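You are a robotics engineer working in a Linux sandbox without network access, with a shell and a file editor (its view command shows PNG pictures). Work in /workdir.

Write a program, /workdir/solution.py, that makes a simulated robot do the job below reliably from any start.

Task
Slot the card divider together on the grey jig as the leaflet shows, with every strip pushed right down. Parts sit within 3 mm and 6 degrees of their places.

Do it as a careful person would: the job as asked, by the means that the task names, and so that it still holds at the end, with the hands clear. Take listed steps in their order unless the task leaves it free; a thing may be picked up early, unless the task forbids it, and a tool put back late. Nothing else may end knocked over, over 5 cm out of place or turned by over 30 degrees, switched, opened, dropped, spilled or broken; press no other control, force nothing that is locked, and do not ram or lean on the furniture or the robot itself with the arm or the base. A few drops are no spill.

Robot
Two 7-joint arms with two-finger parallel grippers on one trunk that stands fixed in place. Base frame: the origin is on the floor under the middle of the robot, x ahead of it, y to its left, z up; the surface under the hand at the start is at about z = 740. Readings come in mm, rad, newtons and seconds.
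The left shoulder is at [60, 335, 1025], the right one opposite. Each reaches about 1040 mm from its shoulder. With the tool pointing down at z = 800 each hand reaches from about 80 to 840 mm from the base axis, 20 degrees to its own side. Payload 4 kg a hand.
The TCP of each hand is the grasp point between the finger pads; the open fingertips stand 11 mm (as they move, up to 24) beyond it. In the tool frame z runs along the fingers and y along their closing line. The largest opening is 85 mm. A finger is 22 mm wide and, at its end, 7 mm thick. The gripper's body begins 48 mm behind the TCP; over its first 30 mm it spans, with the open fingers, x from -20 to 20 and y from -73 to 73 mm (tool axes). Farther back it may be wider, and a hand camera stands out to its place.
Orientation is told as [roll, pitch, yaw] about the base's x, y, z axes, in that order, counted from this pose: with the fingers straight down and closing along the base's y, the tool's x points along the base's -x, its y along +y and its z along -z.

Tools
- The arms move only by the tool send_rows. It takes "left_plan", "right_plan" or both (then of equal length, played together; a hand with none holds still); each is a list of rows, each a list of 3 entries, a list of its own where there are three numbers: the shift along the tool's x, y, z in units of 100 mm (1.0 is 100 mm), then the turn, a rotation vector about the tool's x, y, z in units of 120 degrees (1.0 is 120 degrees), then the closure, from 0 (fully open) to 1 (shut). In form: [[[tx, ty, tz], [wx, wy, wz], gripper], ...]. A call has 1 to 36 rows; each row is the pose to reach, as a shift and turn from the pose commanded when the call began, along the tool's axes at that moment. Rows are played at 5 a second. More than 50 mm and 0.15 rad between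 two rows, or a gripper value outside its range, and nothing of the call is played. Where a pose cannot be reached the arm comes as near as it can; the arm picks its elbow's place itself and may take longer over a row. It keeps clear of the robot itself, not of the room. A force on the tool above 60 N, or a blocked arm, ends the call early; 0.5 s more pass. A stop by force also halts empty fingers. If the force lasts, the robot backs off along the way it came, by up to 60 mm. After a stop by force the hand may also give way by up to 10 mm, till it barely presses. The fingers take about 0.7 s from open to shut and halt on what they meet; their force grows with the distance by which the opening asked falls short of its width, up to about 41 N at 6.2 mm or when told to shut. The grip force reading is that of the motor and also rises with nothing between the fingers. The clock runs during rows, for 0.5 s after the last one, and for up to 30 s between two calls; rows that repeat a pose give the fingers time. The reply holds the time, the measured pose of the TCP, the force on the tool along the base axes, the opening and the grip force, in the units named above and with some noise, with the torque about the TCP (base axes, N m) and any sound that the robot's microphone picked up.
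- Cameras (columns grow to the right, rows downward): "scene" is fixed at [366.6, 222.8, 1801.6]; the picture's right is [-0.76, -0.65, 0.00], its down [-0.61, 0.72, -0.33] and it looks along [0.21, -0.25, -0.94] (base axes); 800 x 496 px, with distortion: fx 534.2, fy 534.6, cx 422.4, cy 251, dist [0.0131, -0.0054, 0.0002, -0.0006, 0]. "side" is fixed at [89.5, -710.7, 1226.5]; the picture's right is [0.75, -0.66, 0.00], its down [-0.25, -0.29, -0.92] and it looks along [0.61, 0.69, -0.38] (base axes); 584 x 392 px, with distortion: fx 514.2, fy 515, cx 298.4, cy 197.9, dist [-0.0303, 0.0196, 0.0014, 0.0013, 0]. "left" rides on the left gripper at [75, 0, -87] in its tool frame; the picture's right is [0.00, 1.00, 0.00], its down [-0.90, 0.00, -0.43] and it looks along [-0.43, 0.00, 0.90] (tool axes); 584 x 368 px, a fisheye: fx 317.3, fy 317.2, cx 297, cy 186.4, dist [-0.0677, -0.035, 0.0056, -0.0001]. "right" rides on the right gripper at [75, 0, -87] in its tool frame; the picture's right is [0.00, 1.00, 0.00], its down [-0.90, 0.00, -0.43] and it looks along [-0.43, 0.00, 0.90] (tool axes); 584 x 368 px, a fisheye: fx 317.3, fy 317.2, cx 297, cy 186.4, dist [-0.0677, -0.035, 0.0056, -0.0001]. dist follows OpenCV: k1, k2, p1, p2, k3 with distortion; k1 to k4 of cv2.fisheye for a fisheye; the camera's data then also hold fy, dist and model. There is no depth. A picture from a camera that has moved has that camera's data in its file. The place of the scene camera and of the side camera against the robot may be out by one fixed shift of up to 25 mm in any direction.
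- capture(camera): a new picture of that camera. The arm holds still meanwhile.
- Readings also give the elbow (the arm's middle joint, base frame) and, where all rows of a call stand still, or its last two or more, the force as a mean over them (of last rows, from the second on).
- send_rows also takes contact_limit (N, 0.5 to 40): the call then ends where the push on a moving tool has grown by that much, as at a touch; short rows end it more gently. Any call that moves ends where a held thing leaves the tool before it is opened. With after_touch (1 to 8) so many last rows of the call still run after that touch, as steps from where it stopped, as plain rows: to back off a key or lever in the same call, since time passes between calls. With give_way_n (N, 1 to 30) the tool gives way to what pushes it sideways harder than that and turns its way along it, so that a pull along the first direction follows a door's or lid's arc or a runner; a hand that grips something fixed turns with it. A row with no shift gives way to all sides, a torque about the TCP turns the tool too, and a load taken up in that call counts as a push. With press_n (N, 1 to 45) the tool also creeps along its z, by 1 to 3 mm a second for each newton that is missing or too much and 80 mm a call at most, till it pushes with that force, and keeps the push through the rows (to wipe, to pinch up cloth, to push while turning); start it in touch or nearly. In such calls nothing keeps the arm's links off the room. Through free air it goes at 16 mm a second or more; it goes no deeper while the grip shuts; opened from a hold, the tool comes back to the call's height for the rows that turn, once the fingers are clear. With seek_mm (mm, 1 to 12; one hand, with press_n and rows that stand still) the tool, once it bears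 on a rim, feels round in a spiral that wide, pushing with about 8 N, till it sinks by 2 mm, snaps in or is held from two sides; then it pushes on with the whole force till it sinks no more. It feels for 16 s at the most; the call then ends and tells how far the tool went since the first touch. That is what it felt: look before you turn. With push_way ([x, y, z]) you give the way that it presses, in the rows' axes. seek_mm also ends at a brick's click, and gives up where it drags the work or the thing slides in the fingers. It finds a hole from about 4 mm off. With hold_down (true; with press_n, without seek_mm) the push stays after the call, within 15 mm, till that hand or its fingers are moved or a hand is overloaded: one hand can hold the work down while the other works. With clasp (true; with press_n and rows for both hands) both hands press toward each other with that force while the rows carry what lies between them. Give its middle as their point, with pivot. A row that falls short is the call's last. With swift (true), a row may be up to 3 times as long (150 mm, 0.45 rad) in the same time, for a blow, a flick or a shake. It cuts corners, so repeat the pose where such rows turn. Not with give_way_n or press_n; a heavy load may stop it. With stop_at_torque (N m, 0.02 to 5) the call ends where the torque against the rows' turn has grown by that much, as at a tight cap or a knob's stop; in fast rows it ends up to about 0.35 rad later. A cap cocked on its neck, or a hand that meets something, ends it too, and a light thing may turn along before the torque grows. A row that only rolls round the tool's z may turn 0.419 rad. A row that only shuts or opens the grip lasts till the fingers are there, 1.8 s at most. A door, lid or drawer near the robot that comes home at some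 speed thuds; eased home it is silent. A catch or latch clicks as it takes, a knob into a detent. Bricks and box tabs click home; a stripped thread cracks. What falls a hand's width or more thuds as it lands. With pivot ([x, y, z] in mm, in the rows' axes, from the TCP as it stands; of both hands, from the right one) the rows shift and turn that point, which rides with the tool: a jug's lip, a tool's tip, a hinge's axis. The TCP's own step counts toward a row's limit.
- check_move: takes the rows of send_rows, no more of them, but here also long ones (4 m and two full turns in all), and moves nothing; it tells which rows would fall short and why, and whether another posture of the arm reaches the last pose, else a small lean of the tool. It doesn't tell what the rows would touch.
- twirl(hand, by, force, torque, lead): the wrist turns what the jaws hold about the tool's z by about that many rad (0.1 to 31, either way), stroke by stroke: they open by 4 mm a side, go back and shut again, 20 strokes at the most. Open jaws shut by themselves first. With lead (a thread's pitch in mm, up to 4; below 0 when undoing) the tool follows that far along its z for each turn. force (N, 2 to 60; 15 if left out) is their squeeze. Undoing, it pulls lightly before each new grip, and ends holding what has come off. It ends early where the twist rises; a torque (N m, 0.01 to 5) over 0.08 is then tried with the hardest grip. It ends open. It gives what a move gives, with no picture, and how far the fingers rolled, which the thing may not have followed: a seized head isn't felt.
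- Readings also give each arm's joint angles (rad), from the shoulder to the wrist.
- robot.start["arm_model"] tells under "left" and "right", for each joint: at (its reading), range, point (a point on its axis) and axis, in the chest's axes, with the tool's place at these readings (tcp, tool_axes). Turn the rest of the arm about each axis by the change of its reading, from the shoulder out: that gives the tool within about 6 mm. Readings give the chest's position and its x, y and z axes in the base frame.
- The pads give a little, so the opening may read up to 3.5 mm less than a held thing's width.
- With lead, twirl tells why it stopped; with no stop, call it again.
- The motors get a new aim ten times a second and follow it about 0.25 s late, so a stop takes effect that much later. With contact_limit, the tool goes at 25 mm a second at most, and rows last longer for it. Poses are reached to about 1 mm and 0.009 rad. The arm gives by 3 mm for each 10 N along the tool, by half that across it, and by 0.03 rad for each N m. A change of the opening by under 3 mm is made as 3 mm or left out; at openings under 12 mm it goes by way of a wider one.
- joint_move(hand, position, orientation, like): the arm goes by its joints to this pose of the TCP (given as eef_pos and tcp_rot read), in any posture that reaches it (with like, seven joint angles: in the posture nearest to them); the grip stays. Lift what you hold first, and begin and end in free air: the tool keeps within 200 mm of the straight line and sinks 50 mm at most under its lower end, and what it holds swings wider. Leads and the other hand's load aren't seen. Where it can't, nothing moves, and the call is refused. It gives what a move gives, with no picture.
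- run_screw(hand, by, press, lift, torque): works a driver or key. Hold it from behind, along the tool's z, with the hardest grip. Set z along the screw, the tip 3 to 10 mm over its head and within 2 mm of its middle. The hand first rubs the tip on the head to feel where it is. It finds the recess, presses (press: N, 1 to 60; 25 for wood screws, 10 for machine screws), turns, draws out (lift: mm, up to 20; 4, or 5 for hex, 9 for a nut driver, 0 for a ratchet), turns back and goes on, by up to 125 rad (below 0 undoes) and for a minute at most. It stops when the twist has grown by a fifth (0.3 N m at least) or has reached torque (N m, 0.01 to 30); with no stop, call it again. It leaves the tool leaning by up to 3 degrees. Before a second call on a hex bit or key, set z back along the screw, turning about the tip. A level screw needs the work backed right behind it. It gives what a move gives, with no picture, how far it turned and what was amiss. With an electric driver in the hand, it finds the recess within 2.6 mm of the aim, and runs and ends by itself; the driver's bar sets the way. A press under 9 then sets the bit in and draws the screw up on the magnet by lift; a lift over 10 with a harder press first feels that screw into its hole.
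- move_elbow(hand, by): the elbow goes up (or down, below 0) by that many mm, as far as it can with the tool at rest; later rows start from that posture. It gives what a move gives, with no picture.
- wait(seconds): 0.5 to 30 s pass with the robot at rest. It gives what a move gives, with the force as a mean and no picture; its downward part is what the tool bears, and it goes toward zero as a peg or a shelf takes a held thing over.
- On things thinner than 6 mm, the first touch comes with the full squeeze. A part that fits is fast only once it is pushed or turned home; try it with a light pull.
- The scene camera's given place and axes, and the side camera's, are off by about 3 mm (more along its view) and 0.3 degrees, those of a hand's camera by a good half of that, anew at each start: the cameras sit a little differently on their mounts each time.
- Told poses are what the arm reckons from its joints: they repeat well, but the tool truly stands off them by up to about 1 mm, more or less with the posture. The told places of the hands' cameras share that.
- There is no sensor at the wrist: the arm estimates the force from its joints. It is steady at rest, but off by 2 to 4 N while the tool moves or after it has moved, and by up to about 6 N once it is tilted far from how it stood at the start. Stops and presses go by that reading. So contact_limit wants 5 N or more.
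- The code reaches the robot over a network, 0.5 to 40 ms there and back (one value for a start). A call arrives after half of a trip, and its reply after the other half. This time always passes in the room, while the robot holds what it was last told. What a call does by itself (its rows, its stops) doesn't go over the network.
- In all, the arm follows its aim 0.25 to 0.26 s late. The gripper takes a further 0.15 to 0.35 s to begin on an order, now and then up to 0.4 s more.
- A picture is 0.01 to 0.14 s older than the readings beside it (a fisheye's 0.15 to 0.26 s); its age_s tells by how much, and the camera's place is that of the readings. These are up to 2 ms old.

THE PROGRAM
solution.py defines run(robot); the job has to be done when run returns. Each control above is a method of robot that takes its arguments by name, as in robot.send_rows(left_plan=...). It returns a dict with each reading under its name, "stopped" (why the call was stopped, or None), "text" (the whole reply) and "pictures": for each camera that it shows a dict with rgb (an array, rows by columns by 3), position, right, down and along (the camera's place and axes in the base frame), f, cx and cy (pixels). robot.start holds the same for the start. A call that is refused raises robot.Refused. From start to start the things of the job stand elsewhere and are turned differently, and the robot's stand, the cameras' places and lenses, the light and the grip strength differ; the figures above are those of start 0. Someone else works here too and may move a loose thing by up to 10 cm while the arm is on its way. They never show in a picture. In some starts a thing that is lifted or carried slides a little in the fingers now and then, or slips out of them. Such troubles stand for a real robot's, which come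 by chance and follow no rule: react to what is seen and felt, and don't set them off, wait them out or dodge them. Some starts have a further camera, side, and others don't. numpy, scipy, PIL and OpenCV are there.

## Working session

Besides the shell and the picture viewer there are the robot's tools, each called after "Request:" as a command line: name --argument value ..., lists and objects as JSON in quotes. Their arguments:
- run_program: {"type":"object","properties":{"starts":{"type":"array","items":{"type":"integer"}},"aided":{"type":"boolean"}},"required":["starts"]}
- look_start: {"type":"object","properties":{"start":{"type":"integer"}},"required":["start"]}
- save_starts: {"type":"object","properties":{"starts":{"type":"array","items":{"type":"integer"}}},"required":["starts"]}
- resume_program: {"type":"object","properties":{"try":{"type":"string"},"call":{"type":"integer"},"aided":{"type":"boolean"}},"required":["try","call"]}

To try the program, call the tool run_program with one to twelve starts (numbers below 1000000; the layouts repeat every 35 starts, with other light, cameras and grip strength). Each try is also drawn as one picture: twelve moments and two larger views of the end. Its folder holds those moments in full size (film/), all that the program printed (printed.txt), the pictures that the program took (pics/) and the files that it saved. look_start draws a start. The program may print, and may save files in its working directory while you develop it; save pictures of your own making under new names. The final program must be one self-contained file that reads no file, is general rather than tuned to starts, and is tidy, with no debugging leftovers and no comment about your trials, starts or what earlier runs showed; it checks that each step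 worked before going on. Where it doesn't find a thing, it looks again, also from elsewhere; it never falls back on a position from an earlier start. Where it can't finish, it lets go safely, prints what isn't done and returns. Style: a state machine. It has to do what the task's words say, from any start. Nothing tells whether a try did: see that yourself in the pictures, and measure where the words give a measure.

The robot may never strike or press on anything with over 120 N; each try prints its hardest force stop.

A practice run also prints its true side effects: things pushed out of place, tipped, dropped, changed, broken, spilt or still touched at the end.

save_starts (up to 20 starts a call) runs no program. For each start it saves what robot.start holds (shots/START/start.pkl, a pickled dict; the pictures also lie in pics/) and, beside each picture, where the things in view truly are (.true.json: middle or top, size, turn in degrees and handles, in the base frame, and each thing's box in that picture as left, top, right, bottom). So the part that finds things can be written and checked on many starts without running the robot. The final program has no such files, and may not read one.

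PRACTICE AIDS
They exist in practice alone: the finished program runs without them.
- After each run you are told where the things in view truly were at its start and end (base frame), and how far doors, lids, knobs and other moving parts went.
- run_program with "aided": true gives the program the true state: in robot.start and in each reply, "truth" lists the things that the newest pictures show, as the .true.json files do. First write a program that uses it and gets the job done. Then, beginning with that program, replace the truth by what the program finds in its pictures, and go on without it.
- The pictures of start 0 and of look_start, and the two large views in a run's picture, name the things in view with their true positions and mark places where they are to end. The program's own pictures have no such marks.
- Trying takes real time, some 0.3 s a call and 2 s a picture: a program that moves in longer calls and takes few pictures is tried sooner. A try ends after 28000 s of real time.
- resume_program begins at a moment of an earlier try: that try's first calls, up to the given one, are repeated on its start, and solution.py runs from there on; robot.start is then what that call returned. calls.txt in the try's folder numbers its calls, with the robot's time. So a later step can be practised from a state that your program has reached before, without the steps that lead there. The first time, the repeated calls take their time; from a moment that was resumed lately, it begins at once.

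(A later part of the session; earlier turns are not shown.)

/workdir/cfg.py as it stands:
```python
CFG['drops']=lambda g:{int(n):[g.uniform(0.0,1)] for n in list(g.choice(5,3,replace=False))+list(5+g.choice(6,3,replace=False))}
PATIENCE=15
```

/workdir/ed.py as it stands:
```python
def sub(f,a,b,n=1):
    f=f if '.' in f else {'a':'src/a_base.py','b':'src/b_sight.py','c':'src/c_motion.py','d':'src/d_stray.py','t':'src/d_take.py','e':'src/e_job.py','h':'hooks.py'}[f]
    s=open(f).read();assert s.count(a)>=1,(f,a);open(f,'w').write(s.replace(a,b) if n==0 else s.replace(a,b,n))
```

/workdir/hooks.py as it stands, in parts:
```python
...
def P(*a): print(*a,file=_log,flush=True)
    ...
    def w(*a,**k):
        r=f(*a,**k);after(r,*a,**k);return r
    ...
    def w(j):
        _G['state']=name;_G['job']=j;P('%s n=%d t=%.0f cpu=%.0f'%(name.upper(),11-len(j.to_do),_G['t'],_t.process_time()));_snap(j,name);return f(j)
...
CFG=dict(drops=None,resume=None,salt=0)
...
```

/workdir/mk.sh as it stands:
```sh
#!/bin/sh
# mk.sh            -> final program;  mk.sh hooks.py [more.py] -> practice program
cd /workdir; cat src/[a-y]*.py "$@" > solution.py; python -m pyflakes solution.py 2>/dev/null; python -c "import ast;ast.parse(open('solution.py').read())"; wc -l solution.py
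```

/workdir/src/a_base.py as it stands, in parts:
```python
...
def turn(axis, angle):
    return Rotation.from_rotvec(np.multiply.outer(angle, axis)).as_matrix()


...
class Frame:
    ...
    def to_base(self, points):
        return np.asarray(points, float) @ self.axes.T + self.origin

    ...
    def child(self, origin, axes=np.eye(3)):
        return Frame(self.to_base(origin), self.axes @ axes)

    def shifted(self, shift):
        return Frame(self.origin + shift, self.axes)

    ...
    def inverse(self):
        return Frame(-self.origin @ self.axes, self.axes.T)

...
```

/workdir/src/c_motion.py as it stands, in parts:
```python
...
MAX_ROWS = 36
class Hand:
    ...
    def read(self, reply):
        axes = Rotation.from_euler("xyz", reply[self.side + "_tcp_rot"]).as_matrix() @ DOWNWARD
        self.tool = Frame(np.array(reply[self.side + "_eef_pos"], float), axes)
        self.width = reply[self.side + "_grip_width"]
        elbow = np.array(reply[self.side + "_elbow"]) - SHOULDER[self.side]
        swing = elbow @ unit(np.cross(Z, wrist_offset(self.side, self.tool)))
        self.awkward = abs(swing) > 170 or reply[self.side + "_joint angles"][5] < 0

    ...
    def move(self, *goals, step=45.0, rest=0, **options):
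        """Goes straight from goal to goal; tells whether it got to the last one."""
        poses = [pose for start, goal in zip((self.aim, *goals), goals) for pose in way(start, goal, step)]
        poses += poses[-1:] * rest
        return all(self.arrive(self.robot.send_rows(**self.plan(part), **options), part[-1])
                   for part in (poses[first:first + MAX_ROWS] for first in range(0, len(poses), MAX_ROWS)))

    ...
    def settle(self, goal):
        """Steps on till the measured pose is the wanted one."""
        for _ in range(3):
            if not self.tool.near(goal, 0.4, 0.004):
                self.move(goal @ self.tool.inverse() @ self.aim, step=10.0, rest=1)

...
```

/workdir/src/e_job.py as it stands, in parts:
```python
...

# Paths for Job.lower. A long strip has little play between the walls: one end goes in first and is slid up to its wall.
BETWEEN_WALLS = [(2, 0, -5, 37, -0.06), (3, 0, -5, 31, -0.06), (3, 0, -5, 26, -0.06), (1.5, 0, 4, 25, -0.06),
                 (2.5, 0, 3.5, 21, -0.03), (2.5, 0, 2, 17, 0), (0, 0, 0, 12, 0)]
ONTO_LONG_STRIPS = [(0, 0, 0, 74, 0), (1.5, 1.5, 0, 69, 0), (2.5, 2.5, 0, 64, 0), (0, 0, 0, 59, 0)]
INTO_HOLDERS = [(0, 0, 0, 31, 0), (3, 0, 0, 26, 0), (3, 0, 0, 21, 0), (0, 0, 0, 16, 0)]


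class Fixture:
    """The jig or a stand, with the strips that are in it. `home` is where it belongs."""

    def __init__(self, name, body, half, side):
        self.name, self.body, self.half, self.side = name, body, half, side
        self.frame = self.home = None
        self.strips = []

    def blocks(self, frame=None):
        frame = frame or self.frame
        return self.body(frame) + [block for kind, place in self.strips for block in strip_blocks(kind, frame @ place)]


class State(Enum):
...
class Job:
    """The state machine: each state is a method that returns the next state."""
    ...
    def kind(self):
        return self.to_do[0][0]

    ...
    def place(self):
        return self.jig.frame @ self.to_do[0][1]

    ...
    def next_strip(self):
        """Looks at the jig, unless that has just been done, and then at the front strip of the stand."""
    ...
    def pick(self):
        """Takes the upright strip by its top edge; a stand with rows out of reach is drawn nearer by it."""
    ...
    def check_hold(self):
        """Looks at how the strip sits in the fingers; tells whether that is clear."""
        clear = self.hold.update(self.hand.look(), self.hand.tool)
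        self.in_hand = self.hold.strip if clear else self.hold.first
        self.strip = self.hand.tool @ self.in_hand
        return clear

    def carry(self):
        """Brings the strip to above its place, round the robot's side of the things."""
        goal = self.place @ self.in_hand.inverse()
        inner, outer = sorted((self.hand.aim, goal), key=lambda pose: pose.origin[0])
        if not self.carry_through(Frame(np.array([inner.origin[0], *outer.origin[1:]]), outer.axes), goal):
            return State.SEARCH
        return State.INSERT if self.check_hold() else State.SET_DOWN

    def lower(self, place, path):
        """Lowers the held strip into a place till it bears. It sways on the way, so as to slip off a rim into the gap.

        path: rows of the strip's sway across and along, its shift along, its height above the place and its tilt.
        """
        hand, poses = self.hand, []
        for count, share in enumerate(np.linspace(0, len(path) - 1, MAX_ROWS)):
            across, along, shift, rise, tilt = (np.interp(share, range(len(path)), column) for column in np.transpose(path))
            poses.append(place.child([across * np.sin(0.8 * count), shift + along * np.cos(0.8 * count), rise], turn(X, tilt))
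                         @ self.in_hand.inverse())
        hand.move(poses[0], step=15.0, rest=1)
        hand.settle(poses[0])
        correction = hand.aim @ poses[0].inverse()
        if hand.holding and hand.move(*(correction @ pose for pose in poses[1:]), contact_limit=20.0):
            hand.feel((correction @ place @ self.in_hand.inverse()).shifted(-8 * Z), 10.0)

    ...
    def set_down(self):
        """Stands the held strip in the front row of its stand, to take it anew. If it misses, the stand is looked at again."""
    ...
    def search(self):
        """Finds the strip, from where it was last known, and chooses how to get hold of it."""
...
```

```bash
cd /workdir && python - <<'E'
from ed import sub
sub('e','''(1.5, 0, 4, 25, -0.06),
                 (2.5, 0, 3.5, 21, -0.03), (2.5, 0, 2, 17, 0), (0, 0, 0, 12, 0)]''','''(1.5, 0, 5, 25, -0.06),
                 (2.5, 0, 4, 21, -0.03), (2.5, 0, 2.5, 17, 0), (0, 0, 0, 12, 0)]''')
E
./mk.sh hooks.py cfg.py; cat sq.py; ls runs | tail -8
```

```text
1548 solution.py
# sq.py <run prefix>: one line per troubled strip
import sys,re,glob
A=dict(NEXT_STRIP='n',PICK='p',CARRY='c',INSERT='i',PRESS='P',VERIFY='v',SET_DOWN='D',SEARCH='S',TAKE='T',SLIDE_OUT='o',DRAW_JIG_NEAR='J',PUT_BACK='B',GIVE_UP='GIVEUP',WITHDRAW='',SURVEY='s',CALIBRATE='C')
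for d in sorted(glob.glob('/workdir/runs/%s*'%sys.argv[1])):
    L=open(d+'/log.txt').read().split('\n');seq={}
    for l in L:
        m=re.search(r'([A-Z_]{4,}) n=(\d+)',l)
        if m: n=int(m[2]);seq[n]=seq.get(n,'')+A[m[1]]
        elif 'FORCED DROP' in l: seq[n]+='(drop %s)'%l.split()[3]
        elif 'FORCED FLAT' in l: seq[n]+='(flat)'
        elif re.search(r'strip #\d',l):
            m=re.search(r'strip #\S+ ([\d.-]+) \[(.*?)\].*pitch (\S+) up (\S+)(?: \| true \[(.*?)\])?',l);e=[float(x) for x in m[2].split()]
            err=sum((a-float(b))**2 for a,b in zip(e,m[5].split(',')))**.5 if m[5] else -1
            seq[n]+='[%s z%.0f u%.0f%s]'%(m[1][1:],e[2]-740,float(m[4]),' ERR%.0f'%err if err>6 else '')
        elif l.strip().startswith('drag'): seq[n]+='>' if 'push' in l else '='
        elif 'Traceback' in l: seq[n]+='CRASH'
        elif 'stop' in l and 'changed by' not in l: seq[n]+='!' if 'reach' not in l else '~'
    print(d.split('/')[-1],[l for l in L if l.startswith('END')][0].split(' shift')[0])
    for n,s in seq.items():
        if s not in('npciPv','sCJnpciPv','BB','BBB','BBBB'): print('  ',n,s)
037_start409
037_start410
037_start411
037_start412
038_start406
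038_start410
039_start406
039_start410
```

Request:
run_program --starts '[413,414,415,416,417,418]' --aided true

```text
start 413: the program ran to its end; ended at 1985 s after 854 calls; force stops 0; side effects: none; picture: runs/040_start413/film.png
truly, at the start (base frame, mm): divider jig middle [628.0, 16.0, 763.0], turned -90.0 degrees; long divider strip middle [558.0, 364.0, 781.0], turned -92.0 degrees; long divider strip middle [596.0, 363.0, 781.0], turned -92.0 degrees; long divider strip middle [634.0, 362.0, 781.0], turned -92.0 degrees; long divider strip middle [672.0, 361.0, 781.0], turned -92.0 degrees; long divider strip middle [710.0, 360.0, 781.0], turned -92.0 degrees; short divider strip middle [533.0, -275.0, 781.0], turned -90.0 degrees; short divider strip middle [571.0, -275.0, 781.0], turned -90.0 degrees; short divider strip middle [609.0, -275.0, 781.0], turned -90.0 degrees; short divider strip middle [647.0, -275.0, 781.0], turned -90.0 degrees; short divider strip middle [685.0, -275.0, 781.0], turned -90.0 degrees; short divider strip middle [723.0, -275.0, 781.0], turned -90.0 degrees; short strip stand middle [628.0, -275.0, 755.0], turned -90.0 degrees; long strip stand middle [634.0, 362.0, 755.0], turned -92.0 degrees
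truly, at the end (base frame, mm): divider jig middle [628.0, 16.0, 763.0], turned -90.0 degrees; long divider strip middle [703.0, 16.0, 795.0], turned -90.0 degrees; long divider strip middle [666.0, 17.0, 795.0], turned -90.0 degrees; long divider strip middle [628.0, 17.0, 795.0], turned -90.0 degrees; long divider strip middle [590.0, 17.0, 795.0], turned -90.0 degrees; long divider strip middle [552.0, 17.0, 795.0], turned -90.0 degrees; short divider strip middle [627.0, 112.0, 795.0], turned 0.0 degrees; short divider strip middle [627.0, -79.0, 795.0], turned 180.0 degrees; short divider strip middle [627.0, 74.0, 795.0], turned -180.0 degrees; short divider strip middle [627.0, 35.0, 795.0], turned -180.0 degrees; short divider strip middle [627.0, -3.0, 795.0], turned -180.0 degrees; short divider strip middle [627.0, -41.0, 795.0], turned 180.0 degrees; long strip stand middle [634.0, 362.0, 755.0], turned -93.0 degrees; short strip stand middle [623.0, -274.0, 755.0], turned -90.0 degrees

start 414: the program ran to its end; ended at 1357 s after 633 calls; force stops 0; side effects: none; picture: runs/040_start414/film.png
truly, at the start (base frame, mm): divider jig middle [678.0, -34.0, 763.0], turned -90.0 degrees; long divider strip middle [612.0, 271.0, 781.0], turned -80.0 degrees; long divider strip middle [649.0, 278.0, 781.0], turned -80.0 degrees; long divider strip middle [686.0, 284.0, 781.0], turned -80.0 degrees; long divider strip middle [724.0, 291.0, 781.0], turned -80.0 degrees; long divider strip middle [761.0, 298.0, 781.0], turned -80.0 degrees; short divider strip middle [583.0, -325.0, 781.0], turned -90.0 degrees; short divider strip middle [621.0, -325.0, 781.0], turned -90.0 degrees; short divider strip middle [659.0, -325.0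, 781.0], turned -90.0 degrees; short divider strip middle [697.0, -325.0, 781.0], turned -90.0 degrees; short divider strip middle [735.0, -325.0, 781.0], turned -90.0 degrees; short divider strip middle [773.0, -325.0, 781.0], turned -90.0 degrees; long strip stand middle [686.0, 284.0, 755.0], turned -80.0 degrees; short strip stand middle [678.0, -325.0, 755.0], turned -90.0 degrees
truly, at the end (base frame, mm): divider jig middle [678.0, -35.0, 763.0], turned -90.0 degrees; long divider strip middle [754.0, -35.0, 795.0], turned -90.0 degrees; long divider strip middle [716.0, -35.0, 795.0], turned -90.0 degrees; long divider strip middle [678.0, -35.0, 795.0], turned -90.0 degrees; long divider strip middle [640.0, -34.0, 795.0], turned -90.0 degrees; long divider strip middle [602.0, -34.0, 795.0], turned -90.0 degrees; short divider strip middle [678.0, 61.0, 795.0], turned 180.0 degrees; short divider strip middle [678.0, -130.0, 795.0], turned 180.0 degrees; short divider strip middle [678.0, 23.0, 795.0], turned 0.0 degrees; short divider strip middle [678.0, -15.0, 795.0], turned 180.0 degrees; short divider strip middle [678.0, -53.0, 795.0], turned 180.0 degrees; short divider strip middle [678.0, -92.0, 795.0], turned 180.0 degrees; short strip stand middle [677.0, -325.0, 755.0], turned -90.0 degrees; long strip stand middle [688.0, 287.0, 755.0], turned -80.0 degrees

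start 415: the program ran to its end; ended at 1295 s after 600 calls; force stops 0; side effects: none; picture: runs/040_start415/film.png
truly, at the start (base frame, mm): divider jig middle [728.0, 66.0, 763.0], turned -90.0 degrees; long divider strip middle [644.0, 380.0, 781.0], turned -94.0 degrees; long divider strip middle [682.0, 377.0, 781.0], turned -94.0 degrees; long divider strip middle [720.0, 375.0, 781.0], turned -94.0 degrees; long divider strip middle [758.0, 372.0, 781.0], turned -94.0 degrees; long divider strip middle [796.0, 369.0, 781.0], turned -94.0 degrees; short divider strip middle [633.0, -225.0, 781.0], turned -90.0 degrees; short divider strip middle [671.0, -225.0, 781.0], turned -90.0 degrees; short divider strip middle [709.0, -225.0, 781.0], turned -90.0 degrees; short divider strip middle [747.0, -225.0, 781.0], turned -90.0 degrees; short divider strip middle [785.0, -225.0, 781.0], turned -90.0 degrees; short divider strip middle [823.0, -225.0, 781.0], turned -90.0 degrees; long strip stand middle [720.0, 375.0, 755.0], turned -94.0 degrees; short strip stand middle [728.0, -225.0, 755.0], turned -90.0 degrees
truly, at the end (base frame, mm): divider jig middle [727.0, 67.0, 763.0], turned -90.0 degrees; long divider strip middle [803.0, 67.0, 795.0], turned -90.0 degrees; long divider strip middle [765.0, 67.0, 795.0], turned -90.0 degrees; long divider strip middle [727.0, 67.0, 795.0], turned -90.0 degrees; long divider strip middle [688.0, 67.0, 795.0], turned -90.0 degrees; long divider strip middle [651.0, 67.0, 795.0], turned -90.0 degrees; short divider strip middle [727.0, 163.0, 795.0], turned -180.0 degrees; short divider strip middle [727.0, -29.0, 795.0], turned -180.0 degrees; short divider strip middle [727.0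, 124.0, 795.0], turned -180.0 degrees; short divider strip middle [727.0, 86.0, 795.0], turned -180.0 degrees; short divider strip middle [727.0, 48.0, 795.0], turned -180.0 degrees; short divider strip middle [727.0, 10.0, 795.0], turned 180.0 degrees; long strip stand middle [720.0, 372.0, 755.0], turned -95.0 degrees

start 416: the program ran to its end; ended at 1712 s after 751 calls; force stops 0; side effects: none; picture: runs/040_start416/film.png
truly, at the start (base frame, mm): divider jig middle [728.0, -84.0, 763.0], turned -90.0 degrees; long divider strip middle [642.0, 231.0, 781.0], turned -88.0 degrees; long divider strip middle [680.0, 232.0, 781.0], turned -88.0 degrees; long divider strip middle [718.0, 234.0, 781.0], turned -88.0 degrees; long divider strip middle [756.0, 235.0, 781.0], turned -88.0 degrees; long divider strip middle [794.0, 237.0, 781.0], turned -88.0 degrees; short divider strip middle [633.0, -375.0, 781.0], turned -90.0 degrees; short divider strip middle [671.0, -375.0, 781.0], turned -90.0 degrees; short divider strip middle [709.0, -375.0, 781.0], turned -90.0 degrees; short divider strip middle [747.0, -375.0, 781.0], turned -90.0 degrees; short divider strip middle [785.0, -375.0, 781.0], turned -90.0 degrees; short divider strip middle [823.0, -375.0, 781.0], turned -90.0 degrees; short strip stand middle [728.0, -375.0, 755.0], turned -90.0 degrees
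truly, at the end (base frame, mm): divider jig middle [729.0, -83.0, 763.0], turned -90.0 degrees; long divider strip middle [804.0, -84.0, 795.0], turned -90.0 degrees; long divider strip middle [767.0, -84.0, 795.0], turned 90.0 degrees; long divider strip middle [729.0, -84.0, 795.0], turned -90.0 degrees; long divider strip middle [691.0, -84.0, 795.0], turned 90.0 degrees; long divider strip middle [653.0, -84.0, 795.0], turned -90.0 degrees; short divider strip middle [729.0, 12.0, 795.0], turned -180.0 degrees; short divider strip middle [729.0, -180.0, 795.0], turned -180.0 degrees; short divider strip middle [729.0, -26.0, 795.0], turned -180.0 degrees; short divider strip middle [729.0, -64.0, 795.0], turned -180.0 degrees; short divider strip middle [729.0, -103.0, 795.0], turned 180.0 degrees; short divider strip middle [729.0, -140.0, 795.0], turned -180.0 degrees; short strip stand middle [727.0, -375.0, 755.0], turned -90.0 degrees

start 417: the program ran to its end; ended at 1814 s after 813 calls; force stops 0; side effects: none; picture: runs/040_start417/film.png
truly, at the start (base frame, mm): divider jig middle [628.0, -84.0, 763.0], turned -90.0 degrees; long divider strip middle [560.0, 216.0, 781.0], turned -88.0 degrees; long divider strip middle [598.0, 217.0, 781.0], turned -88.0 degrees; long divider strip middle [636.0, 219.0, 781.0], turned -88.0 degrees; long divider strip middle [674.0, 220.0, 781.0], turned -88.0 degrees; long divider strip middle [712.0, 222.0, 781.0], turned -88.0 degrees; short divider strip middle [533.0, -375.0, 781.0], turned -90.0 degrees; short divider strip middle [571.0, -375.0, 781.0], turned -90.0 degrees; short divider strip middle [609.0, -375.0, 781.0], turned -90.0 degrees; short divider strip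 middle [647.0, -375.0, 781.0], turned -90.0 degrees; short divider strip middle [685.0, -375.0, 781.0], turned -90.0 degrees; short divider strip middle [723.0, -375.0, 781.0], turned -90.0 degrees; short strip stand middle [628.0, -375.0, 755.0], turned -90.0 degrees; long strip stand middle [636.0, 219.0, 755.0], turned -88.0 degrees; divider leaflet middle [881.0, -85.0, 873.0], turned -90.0 degrees
truly, at the end (base frame, mm): divider jig middle [627.0, -83.0, 763.0], turned -89.0 degrees; long divider strip middle [703.0, -81.0, 795.0], turned -89.0 degrees; long divider strip middle [665.0, -82.0, 795.0], turned -89.0 degrees; long divider strip middle [627.0, -83.0, 795.0], turned -89.0 degrees; long divider strip middle [589.0, -84.0, 795.0], turned -89.0 degrees; long divider strip middle [551.0, -85.0, 795.0], turned 91.0 degrees; short divider strip middle [624.0, 13.0, 795.0], turned -178.0 degrees; short divider strip middle [628.0, -178.0, 795.0], turned 2.0 degrees; short divider strip middle [625.0, -26.0, 795.0], turned -178.0 degrees; short divider strip middle [626.0, -64.0, 795.0], turned -178.0 degrees; short divider strip middle [627.0, -102.0, 795.0], turned -179.0 degrees; short divider strip middle [628.0, -140.0, 795.0], turned -179.0 degrees; short strip stand middle [623.0, -375.0, 755.0], turned -90.0 degrees; long strip stand middle [652.0, 219.0, 755.0], turned -88.0 degrees

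start 418: the program ran to its end; ended at 1956 s after 831 calls; force stops 0; side effects: none; picture: runs/040_start418/film.png
truly, at the start (base frame, mm): divider jig middle [628.0, 16.0, 763.0], turned -90.0 degrees; long divider strip middle [557.0, 360.0, 781.0], turned -96.0 degrees; long divider strip middle [595.0, 356.0, 781.0], turned -96.0 degrees; long divider strip middle [633.0, 352.0, 781.0], turned -96.0 degrees; long divider strip middle [671.0, 348.0, 781.0], turned -96.0 degrees; long divider strip middle [709.0, 344.0, 781.0], turned -96.0 degrees; short divider strip middle [533.0, -275.0, 781.0], turned -90.0 degrees; short divider strip middle [571.0, -275.0, 781.0], turned -90.0 degrees; short divider strip middle [609.0, -275.0, 781.0], turned -90.0 degrees; short divider strip middle [647.0, -275.0, 781.0], turned -90.0 degrees; short divider strip middle [685.0, -275.0, 781.0], turned -90.0 degrees; short divider strip middle [723.0, -275.0, 781.0], turned -90.0 degrees; short strip stand middle [628.0, -275.0, 755.0], turned -90.0 degrees
truly, at the end (base frame, mm): divider jig middle [629.0, 16.0, 763.0], turned -90.0 degrees; long divider strip middle [704.0, 16.0, 795.0], turned -90.0 degrees; long divider strip middle [667.0, 16.0, 795.0], turned -90.0 degrees; long divider strip middle [629.0, 16.0, 795.0], turned -90.0 degrees; long divider strip middle [590.0, 16.0, 795.0], turned -90.0 degrees; long divider strip middle [552.0, 16.0, 795.0], turned -90.0 degrees; short divider strip middle [628.0, 111.0, 795.0], turned -180.0 degrees; short divider strip middle [628.0, -80.0, 795.0], turned -180.0 degrees; short divider strip middle [628.0, 73.0, 795.0], turned -180.0 degrees; short divider strip middle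 [628.0, 35.0, 795.0], turned -180.0 degrees; short divider strip middle [628.0, -3.0, 795.0], turned -180.0 degrees; short divider strip middle [628.0, -41.0, 795.0], turned 180.0 degrees; long strip stand middle [623.0, 353.0, 755.0], turned -95.0 degrees; short strip stand middle [626.0, -271.0, 755.0], turned -90.0 degrees
```

```bash
cd /workdir && python sq.py 040; cat runs/040*/printed.txt
```

```text
040_start413 END todo 0 t 1984.6
   1 npc(drop 0.85)S[.93 z68 u7]TDnpciPv
   2 npc!(drop 0.33)S[.69 z41 u0]npciDnpciPv
   3 npc!S[.72 z41 u0]npciDnpciPv
   4 npc(drop 0.86)S[.94 z69 u7]TDnpciPv
   5 npc(drop 0.23)S[.35 z4 u86]T>S[.55 z2 u89]o=ooo=o=oTDnpciPv
   6 npc(drop 0.46)S[.58 z6 u94]T>S[.71 z7 u93]T=S[.78 z6 u92]T>S[.64 z3 u91]T=S[.59 z2 u91]ooo=o=oTS[.45 z3 u91]o=oTDnpciPv
   8 npc(drop 0.78)S[.18 z93 u91]TDnpciPv
   11 nBB
040_start414 END todo 0 t 1357.3
   0 sCJnpc(drop 0.56)S[.80 z72 u16]TDnpciPv
   1 npc(drop 0.57)S[.62 z36 u89]T~S[.84 z36 u89]TDnpciPv
   2 npc(drop 0.08)S[.73 z41 u0]npciPv
   4 npciDnpciPv
   6 npc(drop 0.97)S[.53 z55 u0]Pv
   7 npc(drop 0.33)S[.51 z4 u88]T>S[.69 z3 u88]o=ooo=o=oTDnpciPv
   10 npc(drop 0.24)S[.66 z55 u26]TDnpciPv
   11 nBBBB
040_start415 END todo 0 t 1294.5
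   0 sCJnpc(drop 0.57)S[.80 z70 u16]TDnpciPv
   1 npc(drop 0.82)S[.96 z68 u8]TDnpciPv
   2 npc(drop 0.90)S[.18 z71 u38]TDnpciPv
   5 npc(drop 0.36)S[.83 z57 u15]TDnpciPv
   6 npc(drop 0.54)S[.78 z56 u14]TDnpciPv
   7 npc(drop 0.75)S[.22 z94 u90]TDnpciPv
   8 npc!S[.70 z41 u0]npciPv
   11 nBBBB
040_start416 END todo 0 t 1711.7
   1 npc(drop 0.14)S[.52 z18 u115]T>S[.53 z6 u97]T>S[.73 z3 u93]o=ooo=o=oTDnpciPv
   2 npc(drop 0.71)S[.93 z78 u12]TDnpciPv
   3 npc(drop 0.45)S[.84 z2 u90]o=ooo=o=oTDnpciPv
   6 npc(drop 0.25)S[.87 z1 u90]o=ooo=oTDnpciPv
   7 npciciPv
   8 npc(drop 0.86)S[.52 z88 u1]TDnpciPv
   9 npc(drop 0.07)S[.83 z32 u91]TDDnpciPv
   11 nBBBB
040_start417 END todo 0 t 1813.6
   0 sCJnpciDnpciPv
   1 npc(drop 0.25)S[.13 z21 u57]TDnS[.61 z35 u0]TD!npciPv
   2 npc(drop 0.88)S[.58 z55 u0 ERR13]Pv
   4 npc(drop 0.55)S[.48 z3 u90]o=ooo=o=oTDnpc!S[.71 z41 u0]npc!S[.42 z6 u96]T>S[.59 z3 u93]o=ooo=o=oTDnpciPv
   5 npc(drop 0.78)S[.52 z109 u21]TDnpciPv
   6 npc(drop 0.18)S[.45 z2 u90]o=ooo=oTDnpc!S[.72 z41 u0]npciPv
   7 npc(drop 0.51)S[.27 z59 u72]TDnpciPv
   11 nBB
040_start418 END todo 0 t 1955.8
   0 sCJnJnJnpc(drop 0.45)S[.44 z16 u113]T>S[.67 z6 u97]T>S[.96 z5 u93]T>S[.99 z6 u94]T=S[.94 z3 u90]oo=o=oTDnpciPv
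   2 npc(drop 0.89)S[.70 z55 u0]Pv
   3 npc(drop 0.57)S[.92 z56 u12]TDnpciDnpciPv
   6 npc(drop 0.71)S[.51 z6 u92]T>S[.60 z6 u91]T=S[.67 z6 u92]T>S[.86 z2 u91]ooo=o=oTDnpciPv
   7 npc(drop 0.66)S[.26 z92 u91]TDnpciPv
   8 npciciPv
   9 npc(drop 0.40)S[.81 z35 u37]TDnpciPv
   11 nBBBB
```

```bash
cd /workdir && for r in 413 414 416 417 418; do echo == $r; grep -n -A3 "^INSERT" runs/040_start$r/log.txt | grep -B3 -A0 -E "SET_DOWN|CARRY" | cut -c1-170; done; cat seg.sh
```

```text
== 413
72:INSERT n=2 t=342 cpu=41
73-    lowered dz 11.9
74-    hold #43 m 0.96 sink -0.6 tilt 6.2 (479.4 16.6 807.6 | 0.67) true [478.0, 16.0, 808.0] yaw 1.0 tilt 6 z [760.0, 856.0]
75-SET_DOWN n=2 t=357 cpu=43
--
109:INSERT n=3 t=488 cpu=59
110-    lowered dz 12.0
111-    hold #63 m 0.96 sink -0.9 tilt 6.4 (441.4 16.4 808.1 | 0.81) true [441.0, 16.0, 808.0] yaw 1.0 tilt 6 z [760.0, 856.0]
112-SET_DOWN n=3 t=501 cpu=60
== 414
119:INSERT n=4 t=553 cpu=80
120-    lowered dz 12.2
121-    hold #70 m 0.97 sink -0.7 tilt 5.8 (446.3 -34.7 808.1 | 0.73) true [446.0, -33.0, 808.0] yaw 1.0 tilt 6 z [760.0, 856.0]
122-SET_DOWN n=4 t=567 cpu=82
== 416
241:INSERT n=7 t=1199 cpu=214
242-    lowered dz 27.5
243-    hold #122 m 0.99 sink -0.1 tilt -0.2 (508.5 -25.7 822.4 | -89.39) true [509.0, -26.0, 822.0] yaw -89.0 tilt 0 z [787.0, 858.0]
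244-CARRY n=7 t=1214 cpu=216
== 417
21:INSERT n=0 t=117 cpu=15
22-    lowered dz 12.0
23-    hold #13 m 0.96 sink -0.8 tilt 5.7 (556.8 -83.4 807.9 | 1.04) true [556.0, -83.0, 808.0] yaw 1.0 tilt 6 z [760.0, 856.0]
24-SET_DOWN n=0 t=131 cpu=16
== 418
144:INSERT n=3 t=789 cpu=126
145-    lowered dz 12.1
146-    hold #90 m 0.96 sink -0.8 tilt 5.6 (439.3 12.7 808.1 | 0.58) true [439.0, 13.0, 808.0] yaw 1.0 tilt 6 z [760.0, 856.0]
147-SET_DOWN n=3 t=800 cpu=128
--
297:INSERT n=8 t=1606 cpu=297
298-    lowered dz 27.8
299-    hold #168 m 0.98 sink -0.1 tilt -0.0 (476.0 32.1 822.9 | -89.62) true [477.0, 32.0, 823.0] yaw -90.0 tilt 0 z [788.0, 858.0]
300-CARRY n=8 t=1621 cpu=299
#!/bin/sh
# seg.sh run from-regex to-regex [n]
awk "/$2/,/$3/" /workdir/runs/$1/log.txt | grep -v -E "vac #" | sed -E 's/^[ 0-9.-]*strip/  strip/; s/ ?the force on the tool changed by as much as/touch/; s/\.0\b//g; s/ cpu=[0-9]+//; s/tilt 0 z \[740, 7(70|86)\]//; s/array//g; s/ +/ /g' | cut -c1-165
```

```bash
cd /workdir && grep -h "stop" runs/040*/log.txt | cut -c1-200 | head -40; grep -h "vac" runs/040*/log.txt | awk '{print $3}' | sort -n | tail -20 | tr '\n' ' '
```

```text
    stop l  the held thing left the tool; the commanded  at [566.6 363.3 866.1] goal [478.86 319.67 883.  ] F [-1.6 -0.2 -0.1] w 0.0
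    stop l  the held thing left the tool; the commanded  at [585.5 361.2 869.1] goal [441.12  15.3  883.9 ] F [ 0.  -2.2  0.8] w 0.0
    stop r  the force on the tool changed by as much as  at [ 493.3 -252.2  771.2] goal [ 493.16 -252.07  761.24] F [ 2.8 -1.3  1.5] w 0.0
    stop r  the force on the tool changed by as much as  at [ 464.3 -216.4  771.3] goal [ 464.09 -215.73  761.79] F [1.5 0.3 0.5] w 0.0
    stop r  the force on the tool changed by as much as  at [ 426.7 -246.   766.9] goal [ 427.45 -245.92  757.07] F [ 3.5 -0.2  2. ] w 0.0
    stop l left hand out of reach, approached as far as  at [474.6 123.9 926.3] goal [455.49 148.4  800.6 ] F [-0.4 -1.4 -0.6] w 27.7
    stop r  the force on the tool changed by as much as  at [ 563.2 -290.7  769.8] goal [ 563.82 -290.46  767.24] F [0.  0.3 2.7] w 0.0
    stop r  the held thing left the tool; the commanded  at [ 588.9 -208.4  870.1] goal [511.53  84.6  928.  ] F [-1.5  1.8  1.8] w 0.0
    stop l  the held thing left the tool; the commanded  at [580.2 189.  843.2] goal [583.39 188.65 837.43] F [-0.1 -0.6 -1. ] w 0.0
    stop l  the held thing left the tool; the commanded  at [491.1 217.9 866.3] goal [403.49 -84.69 882.7 ] F [ 0.4  0.1 -0.9] w 0.0
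    stop l  the held thing left the tool; the commanded  at [447.5 217.1 868.4] goal [403.42 -83.72 883.6 ] F [ 0.6 -0.3 -1.1] w 0.0
    stop r  the held thing left the tool; the commanded  at [ 497.4 -357.6  889.6] goal [ 497.41 -179.63  927.  ] F [-0.6 -1.6  1.1] w 0.0
    stop l  the force on the tool changed by as much as  at [548.9 124.5 809.4] goal [548.42 124.85 794.62] F [0.3 0.  0.1] w 30.9
    stop r  the force on the tool changed by as much as  at [548.7 -93.6 807.2] goal [548.36 -93.15 794.62] F [-0.7 -0.3 -0.8] w 31.6
    stop l  the force on the tool changed by as much as  at [461.3 274.4 769.6] goal [461.38 273.91 759.62] F [-0.4 -1.1  0.3] w 0.0
    stop r  the force on the tool changed by as much as  at [ 497.8 -208.7  772.5] goal [ 498.79 -208.84  767.24] F [-1.5 -0.9  0.3] w 0.0
    stop r  the force on the tool changed by as much as  at [ 507.  -172.5  772.8] goal [ 507.5  -172.19  761.31] F [-0.2 -1.3  0.6] w 0.0
    stop r  the force on the tool changed by as much as  at [ 462.7 -193.3  763.9] goal [ 462.5  -192.4   761.24] F [-0.6 -2.   0.3] w 0.0
0.00 0.00 0.00 0.00 0.00 0.00 0.00 0.00 0.00 0.00 vac vac vac vac 0.12 0.30 1.14 3.12 7.39 8.98 
```

```bash
cd /workdir && cat > t23.py <<'E'
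import sys,re,glob
for pre in sys.argv[1:]:
  c={}
  for d in sorted(glob.glob('/workdir/runs/%s*'%pre)):
    try: L=open(d+'/log.txt').read().split('\n')
    except: continue
    for i,l in enumerate(L):
        m=re.search(r'INSERT n=(\d+)',l)
        if not m: continue
        nx=[re.search(r'([A-Z_]{4,}) n=',x) for x in L[i+1:i+9]];nx=[x[1] for x in nx if x][:1]
        k=('long' if int(m[1])<5 else 'short',nx[0] if nx else None);c[k]=c.get(k,0)+1
  print(pre,sorted(c.items(),key=str))
E
python t23.py 033 034 036 037 040; cat x9.py; git -C /workdir log --oneline 2>/dev/null | head -3; grep -n -A22 "def lower" old/src_ctx7a/e_job.py; sed -n 14,25p runs/040_start417/log.txt | cut -c1-180
```

```text
033 []
034 []
036 [(('long', 'CARRY'), 1), (('long', 'PRESS'), 20), (('short', 'CARRY'), 1), (('short', 'PRESS'), 23), (('short', 'SET_DOWN'), 1)]
037 [(('long', 'CARRY'), 2), (('long', 'PRESS'), 28), (('long', 'SET_DOWN'), 2), (('short', 'CARRY'), 1), (('short', 'PRESS'), 27)]
040 [(('long', 'PRESS'), 28), (('long', 'SET_DOWN'), 5), (('short', 'CARRY'), 2), (('short', 'PRESS'), 35)]
def _ins(j):
    h=j.hand;keep=j.jig.frame
    for dx,dy in [(0,0),(2,0),(0,3),(0,-3),(-2,0),(3,0),(2,2),(-2,-2),(0,4),(0,-4),(0,0)]:
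        P('TEST',dx,dy);j.lower(j.place.shifted([dx,dy,0]),BETWEEN_WALLS);P('  F',h.reply['left_contact_force']);j.check_hold()
        h.move(h.aim.shifted(50*Z),step=15.0,rest=1);j.check_hold()
        if abs(j.hold.tilt)>.06:
            j.set_down();j.visits[State.NEXT_STRIP]=3;j.next_strip();j.pick();j.carry()
    raise Stop
Job.insert=_ins
264:    def lower(self, seat, rim):
265-        """Lowers the held strip through slots whose rim is that high, till it bears; seat is the tool's pose then."""
266-        hand, above = self.hand, seat.shifted((rim + 4) * Z)
267-        hand.move(above, step=15.0, rest=1)
268-        hand.settle(above)
269-        down = hand.aim.shifted(-(rim + 12) * Z)
270-        if hand.holding and hand.wiggle(15.0):
271-            hand.feel(down)
272-
273-    def insert(self):
274-        """Lowers the strip into its place. If it does not go down, it is tried again, and then with a new grip."""
275-        self.lower(self.place @ self.in_hand.inverse(), WALL_TOP - JIG_FLOOR if self.kind is LONG else HEIGHT)
276-        if not self.hand.holding:
277-            self.strip = self.place
278-            return State.SEARCH
279-        if self.check_hold() and self.strip.origin[2] < self.place.origin[2] + SEATED:
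280-            return State.PRESS
281-        return State.CARRY if self.visits[State.INSERT] % 2 else State.SET_DOWN
282-
283-    def press(self):
284-        """Lets go and pushes the strip right down with the fingertips, which also tells its height."""
285-        hand, self.strip = self.hand, self.place
286-        top = grip_on(self.kind, self.place).shifted((tip_depth(0) + 1) * Z)
NEXT_STRIP n=0 t=92 cpu=11
    locate #9 (479.2 -83.9 739.5 | 0.66) 0.58 true [478.0, -84.0, 763.0] yaw 1.0 tilt 0 z [740.0, 786.0]
    locate #10 (635.5 219.7 740.0 | 2.12) 0.72 true [636.0, 219.0, 755.0] yaw 2.0 tilt 0 z [740.0, 770.0]
    slide -1.0 0.73 (559.5 215.9 781.0 | 2.12) true [560.0, 216.0, 781.0] yaw 2.0 tilt 0 z [746.0, 816.0]
PICK n=0 t=106 cpu=13
CARRY n=0 t=114 cpu=13
    hold #12 m 0.99 sink -0.1 tilt -0.1 (554.9 -83.6 848.8 | 0.58) true [554.0, -83.0, 849.0] yaw 1.0 tilt 0 z [814.0, 884.0]
INSERT n=0 t=117 cpu=15
    lowered dz 12.0
    hold #13 m 0.96 sink -0.8 tilt 5.7 (556.8 -83.4 807.9 | 1.04) true [556.0, -83.0, 808.0] yaw 1.0 tilt 6 z [760.0, 856.0]
SET_DOWN n=0 t=131 cpu=16
    lowered dz 7.3
```

```bash
cd /workdir && grep -n -E " 11[4-9]\.| 12[0-9]\." runs/040_start417/calls.txt | cut -c1-200 | head; head -3 runs/040_start417/calls.txt | cut -c1-200
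cat > x10.py <<'E'
CFG['resume']='040_start417'
def _low(j,place,path):
    hand, poses = j.hand, []
    for count, share in enumerate(np.linspace(0, len(path) - 1, MAX_ROWS)):
        across, along, shift, rise, tilt = (np.interp(share, range(len(path)), column) for column in np.transpose(path))
        poses.append(place.child([across * np.sin(0.8 * count), shift + along * np.cos(0.8 * count), rise], turn(X, tilt)) @ j.in_hand.inverse())
    hand.move(poses[0], step=15.0, rest=1)
    hand.settle(poses[0])
    c = hand.aim @ poses[0].inverse();first=j.in_hand
    for k in range(1,36,3):
        ok=hand.move(*(c @ pose for pose in poses[k:k+3]), contact_limit=20.0);F=hand.reply['left_contact_force'];M=hand.reply['left_moment']
        j.check_hold();s=place.inverse()@j.strip;w=place.inverse()@poses[min(k+2,35)]@first
        P('  K',k+2,ok,'want',w.to_base([[0,-127,-35],[0,127,-35]]).round(1).ravel()+[0,0,35]*2,'got',s.to_base([[0,-127,-35],[0,127,-35]]).round(1).ravel()+[0,0,35]*2,F,M)
    raise Stop
Job.lower=_low
E
./mk.sh hooks.py x10.py
```

```text
45:45 116.8 s send_rows
46:46 116.8 s capture
47:47 119.3 s send_rows
48:48 120.2 s send_rows
49:49 121.1 s send_rows
50:50 122.0 s send_rows
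51:51 129.5 s send_rows
1 9.0 s joint_move
2 9.9 s send_rows
3 18.0 s joint_move
1561 solution.py
```

Request:
resume_program --try "040_start417" --call 46 --aided true

```text
start 417: the program ran to its end; ended at 153 s after 28 calls; force stops 0; side effects: dv long1 is still touched; picture: runs/041_start417/film.png
truly, at the start (base frame, mm): divider jig middle [628.0, -84.0, 763.0], turned -90.0 degrees; long divider strip middle [560.0, 216.0, 781.0], turned -88.0 degrees; long divider strip middle [598.0, 217.0, 781.0], turned -88.0 degrees; long divider strip middle [636.0, 219.0, 781.0], turned -88.0 degrees; long divider strip middle [674.0, 220.0, 781.0], turned -88.0 degrees; long divider strip middle [712.0, 222.0, 781.0], turned -88.0 degrees; short divider strip middle [533.0, -375.0, 781.0], turned -90.0 degrees; short divider strip middle [571.0, -375.0, 781.0], turned -90.0 degrees; short divider strip middle [609.0, -375.0, 781.0], turned -90.0 degrees; short divider strip middle [647.0, -375.0, 781.0], turned -90.0 degrees; short divider strip middle [685.0, -375.0, 781.0], turned -90.0 degrees; short divider strip middle [723.0, -375.0, 781.0], turned -90.0 degrees; short strip stand middle [628.0, -375.0, 755.0], turned -90.0 degrees; long strip stand middle [636.0, 219.0, 755.0], turned -88.0 degrees; divider leaflet middle [881.0, -85.0, 873.0], turned -90.0 degrees
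truly, at the end (base frame, mm): divider jig middle [478.0, -84.0, 763.0], turned -89.0 degrees; long divider strip middle [556.0, -82.0, 810.0], turned -89.0 degrees; long divider strip middle [597.0, 217.0, 781.0], turned -88.0 degrees; long divider strip middle [635.0, 219.0, 781.0], turned -88.0 degrees; long divider strip middle [673.0, 220.0, 781.0], turned -88.0 degrees; long divider strip middle [711.0, 222.0, 781.0], turned -88.0 degrees; short divider strip middle [533.0, -375.0, 781.0], turned -90.0 degrees; short divider strip middle [571.0, -375.0, 781.0], turned -90.0 degrees; short divider strip middle [609.0, -375.0, 781.0], turned -90.0 degrees; short divider strip middle [647.0, -375.0, 781.0], turned -90.0 degrees; short divider strip middle [685.0, -375.0, 781.0], turned -90.0 degrees; short divider strip middle [723.0, -375.0, 781.0], turned -90.0 degrees; divider leaflet middle [881.0, -85.0, 873.0], turned -90.0 degrees; short strip stand middle [628.0, -375.0, 755.0], turned -90.0 degrees; long strip stand middle [635.0, 219.0, 755.0], turned -88.0 degrees
CRASH
```

```bash
cd /workdir && grep -E "  K|hold" runs/041_start417/log.txt | cut -c1-190 | sed 's/  */ /g'; tail -3 runs/041_start417/log.txt | cut -c1-200
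```

```text
 hold #0 m 0.99 sink 0.2 tilt -0.1 (557.5 -88.0 828.8 | 0.58) true [557.0, -88.0, 829.0] yaw 1.0 tilt 4 z [786.0, 872.0]
 K 3 True want [ 1.7 -133.9 41.6 1.7 119.7 26.4] got [ 2.2 -133.9 41.4 2.5 119.7 26.2] [-1.2, 0.8, -0.6] [0.01, -0.14, 0.0]
 hold #1 m 0.99 sink 0.3 tilt -0.2 (553.1 -88.1 825.7 | 0.59) true [553.0, -88.0, 826.0] yaw 1.0 tilt 4 z [783.0, 869.0]
 K 6 True want [ -3. -133.9 38.5 -3. 119.7 23.3] got [ -2.2 -133.9 38.4 -1.9 119.7 23.1] [-0.8, 0.4, -0.7] [-0.03, -0.07, -0.04]
 hold #2 m 0.99 sink -0.1 tilt -0.1 (557.9 -87.3 823.3 | 1.10) true [557.0, -87.0, 823.0] yaw 1.0 tilt 3 z [782.0, 865.0]
 K 9 True want [ 2.4 -133.9 36. 2.4 119.7 20.7] got [ 3.4 -133. 35.3 1.4 120.6 21.5] [-1.0, -0.1, -0.8] [0.16, -0.04, 0.12]
 hold #3 m 0.99 sink -0.1 tilt -0.2 (555.6 -86.9 820.9 | 0.81) true [555.0, -87.0, 821.0] yaw 1.0 tilt 3 z [779.0, 863.0]
 K 12 True want [ -0.5 -133.3 33.6 -0.5 120.2 18.4] got [ 0.6 -132.6 33. -0.1 121. 18.8] [0.5, -0.2, -1.6] [0.03, 0.14, -0.03]
 hold #4 m 0.99 sink -0.2 tilt -0.2 (554.5 -82.1 820.4 | 0.81) true [554.0, -82.0, 820.0] yaw 1.0 tilt 3 z [778.0, 863.0]
 K 15 True want [ -1.1 -128.2 33.1 -1.1 125.4 17.9] got [ -0.5 -127.8 32.6 -1.2 125.8 18.3] [0.1, 0.7, -1.5] [-0.19, -0.07, -0.01]
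 hold #5 m 0.99 sink -0.1 tilt -0.0 (556.1 -80.7 821.2 | 0.81) true [556.0, -81.0, 821.0] yaw 1.0 tilt 4 z [778.0, 864.0]
 K 18 True want [ 1.5 -123.9 32. 1.5 129.7 17.4] got [ 1.2 -126.7 34.7 0.5 126.7 17.9] [-1.1, -2.6, -0.4] [-0.34, -0.1, 0.11]
 hold #6 m 0.99 sink -0.1 tilt -0.2 (554.2 -81.0 820.1 | 0.53) true [554.0, -81.0, 820.0] yaw 0.0 tilt 3 z [778.0, 862.0]
 K 21 True want [ -1.9 -124. 28. -1.9 129.8 17.3] got [ -1.3 -126.6 32.1 -0.7 127. 18.1] [0.1, -3.6, -0.1] [-0.15, -0.21, -0.1]
 hold #7 m 0.99 sink -0.2 tilt -0.0 (556.1 -82.0 817.0 | 0.99) true [555.0, -82.0, 817.0] yaw 1.0 tilt 2 z [778.0, 856.0]
 K 24 True want [ 0.9 -124.1 23.9 0.9 129.9 17.2] got [ 1.5 -127. 26.2 0. 126.8 17.9] [0.1, -3.2, 0.1] [-0.25, 0.12, -0.03]
 hold #8 m 0.99 sink -0.2 tilt 0.2 (556.7 -82.1 815.8 | 0.93) true [556.0, -82.0, 816.0] yaw 1.0 tilt 2 z [777.0, 855.0]
 K 27 True want [ 1. -124.3 19.9 1. 129.7 17.1] got [ 2.1 -126.9 24.2 0.9 127. 17.3] [-1.2, -2.8, 0.9] [-0.4, -0.02, 0.12]
 hold #9 m 0.99 sink -0.3 tilt 0.9 (555.5 -81.9 815.2 | 1.10) true [555.0, -82.0, 815.0] yaw 1.0 tilt 2 z [776.0, 855.0]
 K 30 True want [ -1.9 -124.9 16.3 -1.9 129.1 16.3] got [ 1.4 -127. 24.5 -0.6 126.9 15.9] [0.1, 0.2, 3.4] [-0.36, -0.05, 0.05]
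 hold #10 m 0.98 sink -0.4 tilt 2.8 (556.6 -81.2 811.7 | 1.00) true [556.0, -81.0, 812.0] yaw 1.0 tilt 4 z [768.0, 855.0]
 K 33 True want [ 0.8 -126.1 13.7 0.8 127.9 13.7] got [ 1.9 -127.1 24.8 0.4 126.4 8.7] [-2.0, 3.0, 3.3] [-0.44, 0.16, 0.0]
 hold #11 m 0.97 sink -0.3 tilt 3.8 (556.6 -81.7 810.2 | 1.11) true [556.0, -82.0, 810.0] yaw 1.0 tilt 5 z [765.0, 855.0]
 K 36 True want [ 0. -127. 12. 0. 127. 12.] got [ 2.3 -128. 25.2 0.3 125.2 5.5] [-1.6, 3.8, 3.1] [-0.38, 0.09, 0.02]
<run_path>.Stop

END todo 11 t 153.3 shift [array([ 0.63, -1.51, -4.13]), array([-1.25,  1.68,  2.18])] [('(635.5 219.7 740.0 | 2.12)', '(635.5 218.9 740.0 | 2.12)'), ('(627.4 -374.3 740.0 | 0.14)', '(627.4 -374.3 740
```

```bash
cd /workdir && cat t22.py; python t22.py 040
```

```text
import re,glob,sys,numpy as np
np.set_printoptions(precision=1,suppress=True,linewidth=200)
OFF=[76,38,0,-38,-76,95,-95,57,19,-19,-57];ALL={0:[],1:[]}
for d in sorted(sum([glob.glob('runs/%s*'%p) for p in sys.argv[1:]],[])):
    E={0:[],1:[]};st='';J=None
    for l in open(d+'/log.txt'):
        m=re.search(r'([A-Z_]{4,}) n=(\d+)',l)
        if m: st,n=m[1],int(m[2])
        m=re.search(r'locate #\d+ \((\S+) (\S+) \S+ \| (\S+)\) \S+ true \[(\S+), (\S+), 763.0\] yaw (\S+)',l)
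        if m: J=[float(x) for x in m.groups()]
        m=re.search(r'hold #\d+ m (\S+) sink (\S+) tilt (\S+) \((\S+) (\S+) \S+ \| (\S+)\) true \[(\S+), (\S+), ',l)
        if m and st=='CARRY' and abs(float(m[3]))<1 and float(m[1])>.9:
            h=[float(x) for x in m.groups()[3:]];k=int(n>=5)
            E[k].append([J[0]-J[3],J[1]-J[4],h[0]-h[3],h[1]-h[4]])
    o=[]
    for k in E:
        if E[k]: e=np.mean(E[k],0);e=np.r_[e,e[:2]-e[2:]];ALL[k].append(e);o.append('jig%s strip%s net%s'%(e[:2],e[2:4],e[4:]))
    print(d[5:],' | '.join(o))
for k in ALL: print(k,np.mean(ALL[k],0),np.std(ALL[k],0))
040_start413 jig[2.1 1. ] strip[1.  0.9] net[1.1 0.2] | jig[-0.9  1. ] strip[-0.5  0.6] net[-0.3  0.4]
040_start414 jig[ 1.6 -0.7] strip[ 0.8 -0.8] net[0.8 0. ] | jig[ 0.5 -0.1] strip[-0.9  0.1] net[ 1.4 -0.2]
040_start415 jig[0.1 0.4] strip[-0.3 -0.9] net[0.3 1.3] | jig[ 0.4 -0.3] strip[-0.2 -0.3] net[ 0.6 -0. ]
040_start416 jig[-0.5 -0.3] strip[-0.  -0.5] net[-0.4  0.2] | jig[0.1 0.3] strip[ 0.3 -0.2] net[-0.2  0.5]
040_start417 jig[1.2 0.2] strip[ 0.6 -0.3] net[0.6 0.4] | jig[ 0.6 -0.2] strip[-0.2  0.3] net[ 0.8 -0.6]
040_start418 jig[0.4 0.5] strip[-0.1 -0.4] net[0.6 0.9] | jig[1.1 0.8] strip[-0.1 -0. ] net[1.2 0.9]
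0 [ 0.8  0.2  0.3 -0.3  0.5  0.5] [0.9 0.6 0.5 0.6 0.5 0.5]
1 [ 0.3  0.3 -0.3  0.1  0.6  0.2] [0.6 0.5 0.4 0.3 0.7 0.5]
```

```bash
cd /workdir && python - <<'E'
from ed import sub
import re
s=open('src/e_job.py').read()
a=s.index('# Paths for Job.lower');b=s.index('class Fixture')
s=s[:a]+'''# Paths for Job.lower. A long strip has little play between the walls: one end goes in first and is slid up to its wall.
BETWEEN_WALLS = [(0, 0, 0, -5, 37, -0.06), (4, 4, 0, -5, 31.5, -0.06), (4.5, 4.5, 0, -5, 28.5, -0.06), (3, 3, 0, -5, 25, -0.06),
                 (0, 0, 0, 4.5, 24, -0.06), (0, 4.5, 0, 3.3, 20, -0.025), (0, 5.5, 0, 2.8, 18, -0.015), (0, 5.5, 0, 2.3, 15.5, 0),
                 (0, 0, 0, 0, 12, 0)]
ONTO_LONG_STRIPS = [(0, 0, 0, 0, 74, 0), (1.5, 1.5, 1.5, 0, 69, 0), (2.5, 2.5, 2.5, 0, 64, 0), (0, 0, 0, 0, 59, 0)]
INTO_HOLDERS = [(0, 0, 0, 0, 31, 0), (3, 3, 0, 0, 26, 0), (3, 3, 0, 0, 23, 0), (3, 3, 0, 0, 20, 0), (0, 0, 0, 0, 16, 0)]


'''+s[b:]
open('src/e_job.py','w').write(s)
sub('e','''        path: rows of the strip's sway across and along, its shift along, its height above the place and its tilt.
        """
        hand, poses = self.hand, []
        for count, share in enumerate(np.linspace(0, len(path) - 1, MAX_ROWS)):
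            across, along, shift, rise, tilt = (np.interp(share, range(len(path)), column) for column in np.transpose(path))
            poses.append(place.child([across * np.sin(0.8 * count), shift + along * np.cos(0.8 * count), rise], turn(X, tilt))
                         @ self.in_hand.inverse())
''','''        path: for each turn of swaying, how far the one end sways across, how far the other, and how far the strip
        sways along; then its shift along, its height above the place and its tilt.
        """
        hand, poses = self.hand, []
        for turns in np.arange(0, len(path) - 0.9, 1 / 9):
            one, other, along, shift, rise, tilt = (np.interp(turns, range(len(path)), column) for column in np.transpose(path))
            sine, cosine = np.sin(2 * np.pi * turns), np.cos(2 * np.pi * turns)
            axes = turn(Z, sine * (other - one) / self.kind.length) @ turn(X, tilt)
            poses.append(place.child([sine * (one + other) / 2, shift + cosine * along, rise], axes) @ self.in_hand.inverse())
''')
E
cat > x9.py <<'E'
CFG['resume']='040_start417'
def _ins(j):
    h=j.hand;keep=j.jig.frame
    for dx,dy,da in [(0,0,0),(1,0,0),(2,0,0),(0,2,0),(0,-3,0),(-2,0,0),(-4,0,0),(0,0,.008),(0,0,-.02),(1.5,2,0),(-2,-2,0),(3,0,0),(0,4,0),(0,-4,0),(0,0,0)]:
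        P('TEST',dx,dy,da);j.lower(j.place.child([dx,dy,0],turn(Z,da)),BETWEEN_WALLS);j.check_hold()
        h.move(h.aim.shifted(50*Z),step=15.0,rest=1);j.check_hold()
        if abs(j.hold.tilt)>.04:
            j.set_down();j.visits[State.NEXT_STRIP]=3;j.next_strip();j.pick();j.carry()
    raise Stop
Job.insert=_ins
E
./mk.sh hooks.py x9.py
```

```text
1559 solution.py
```

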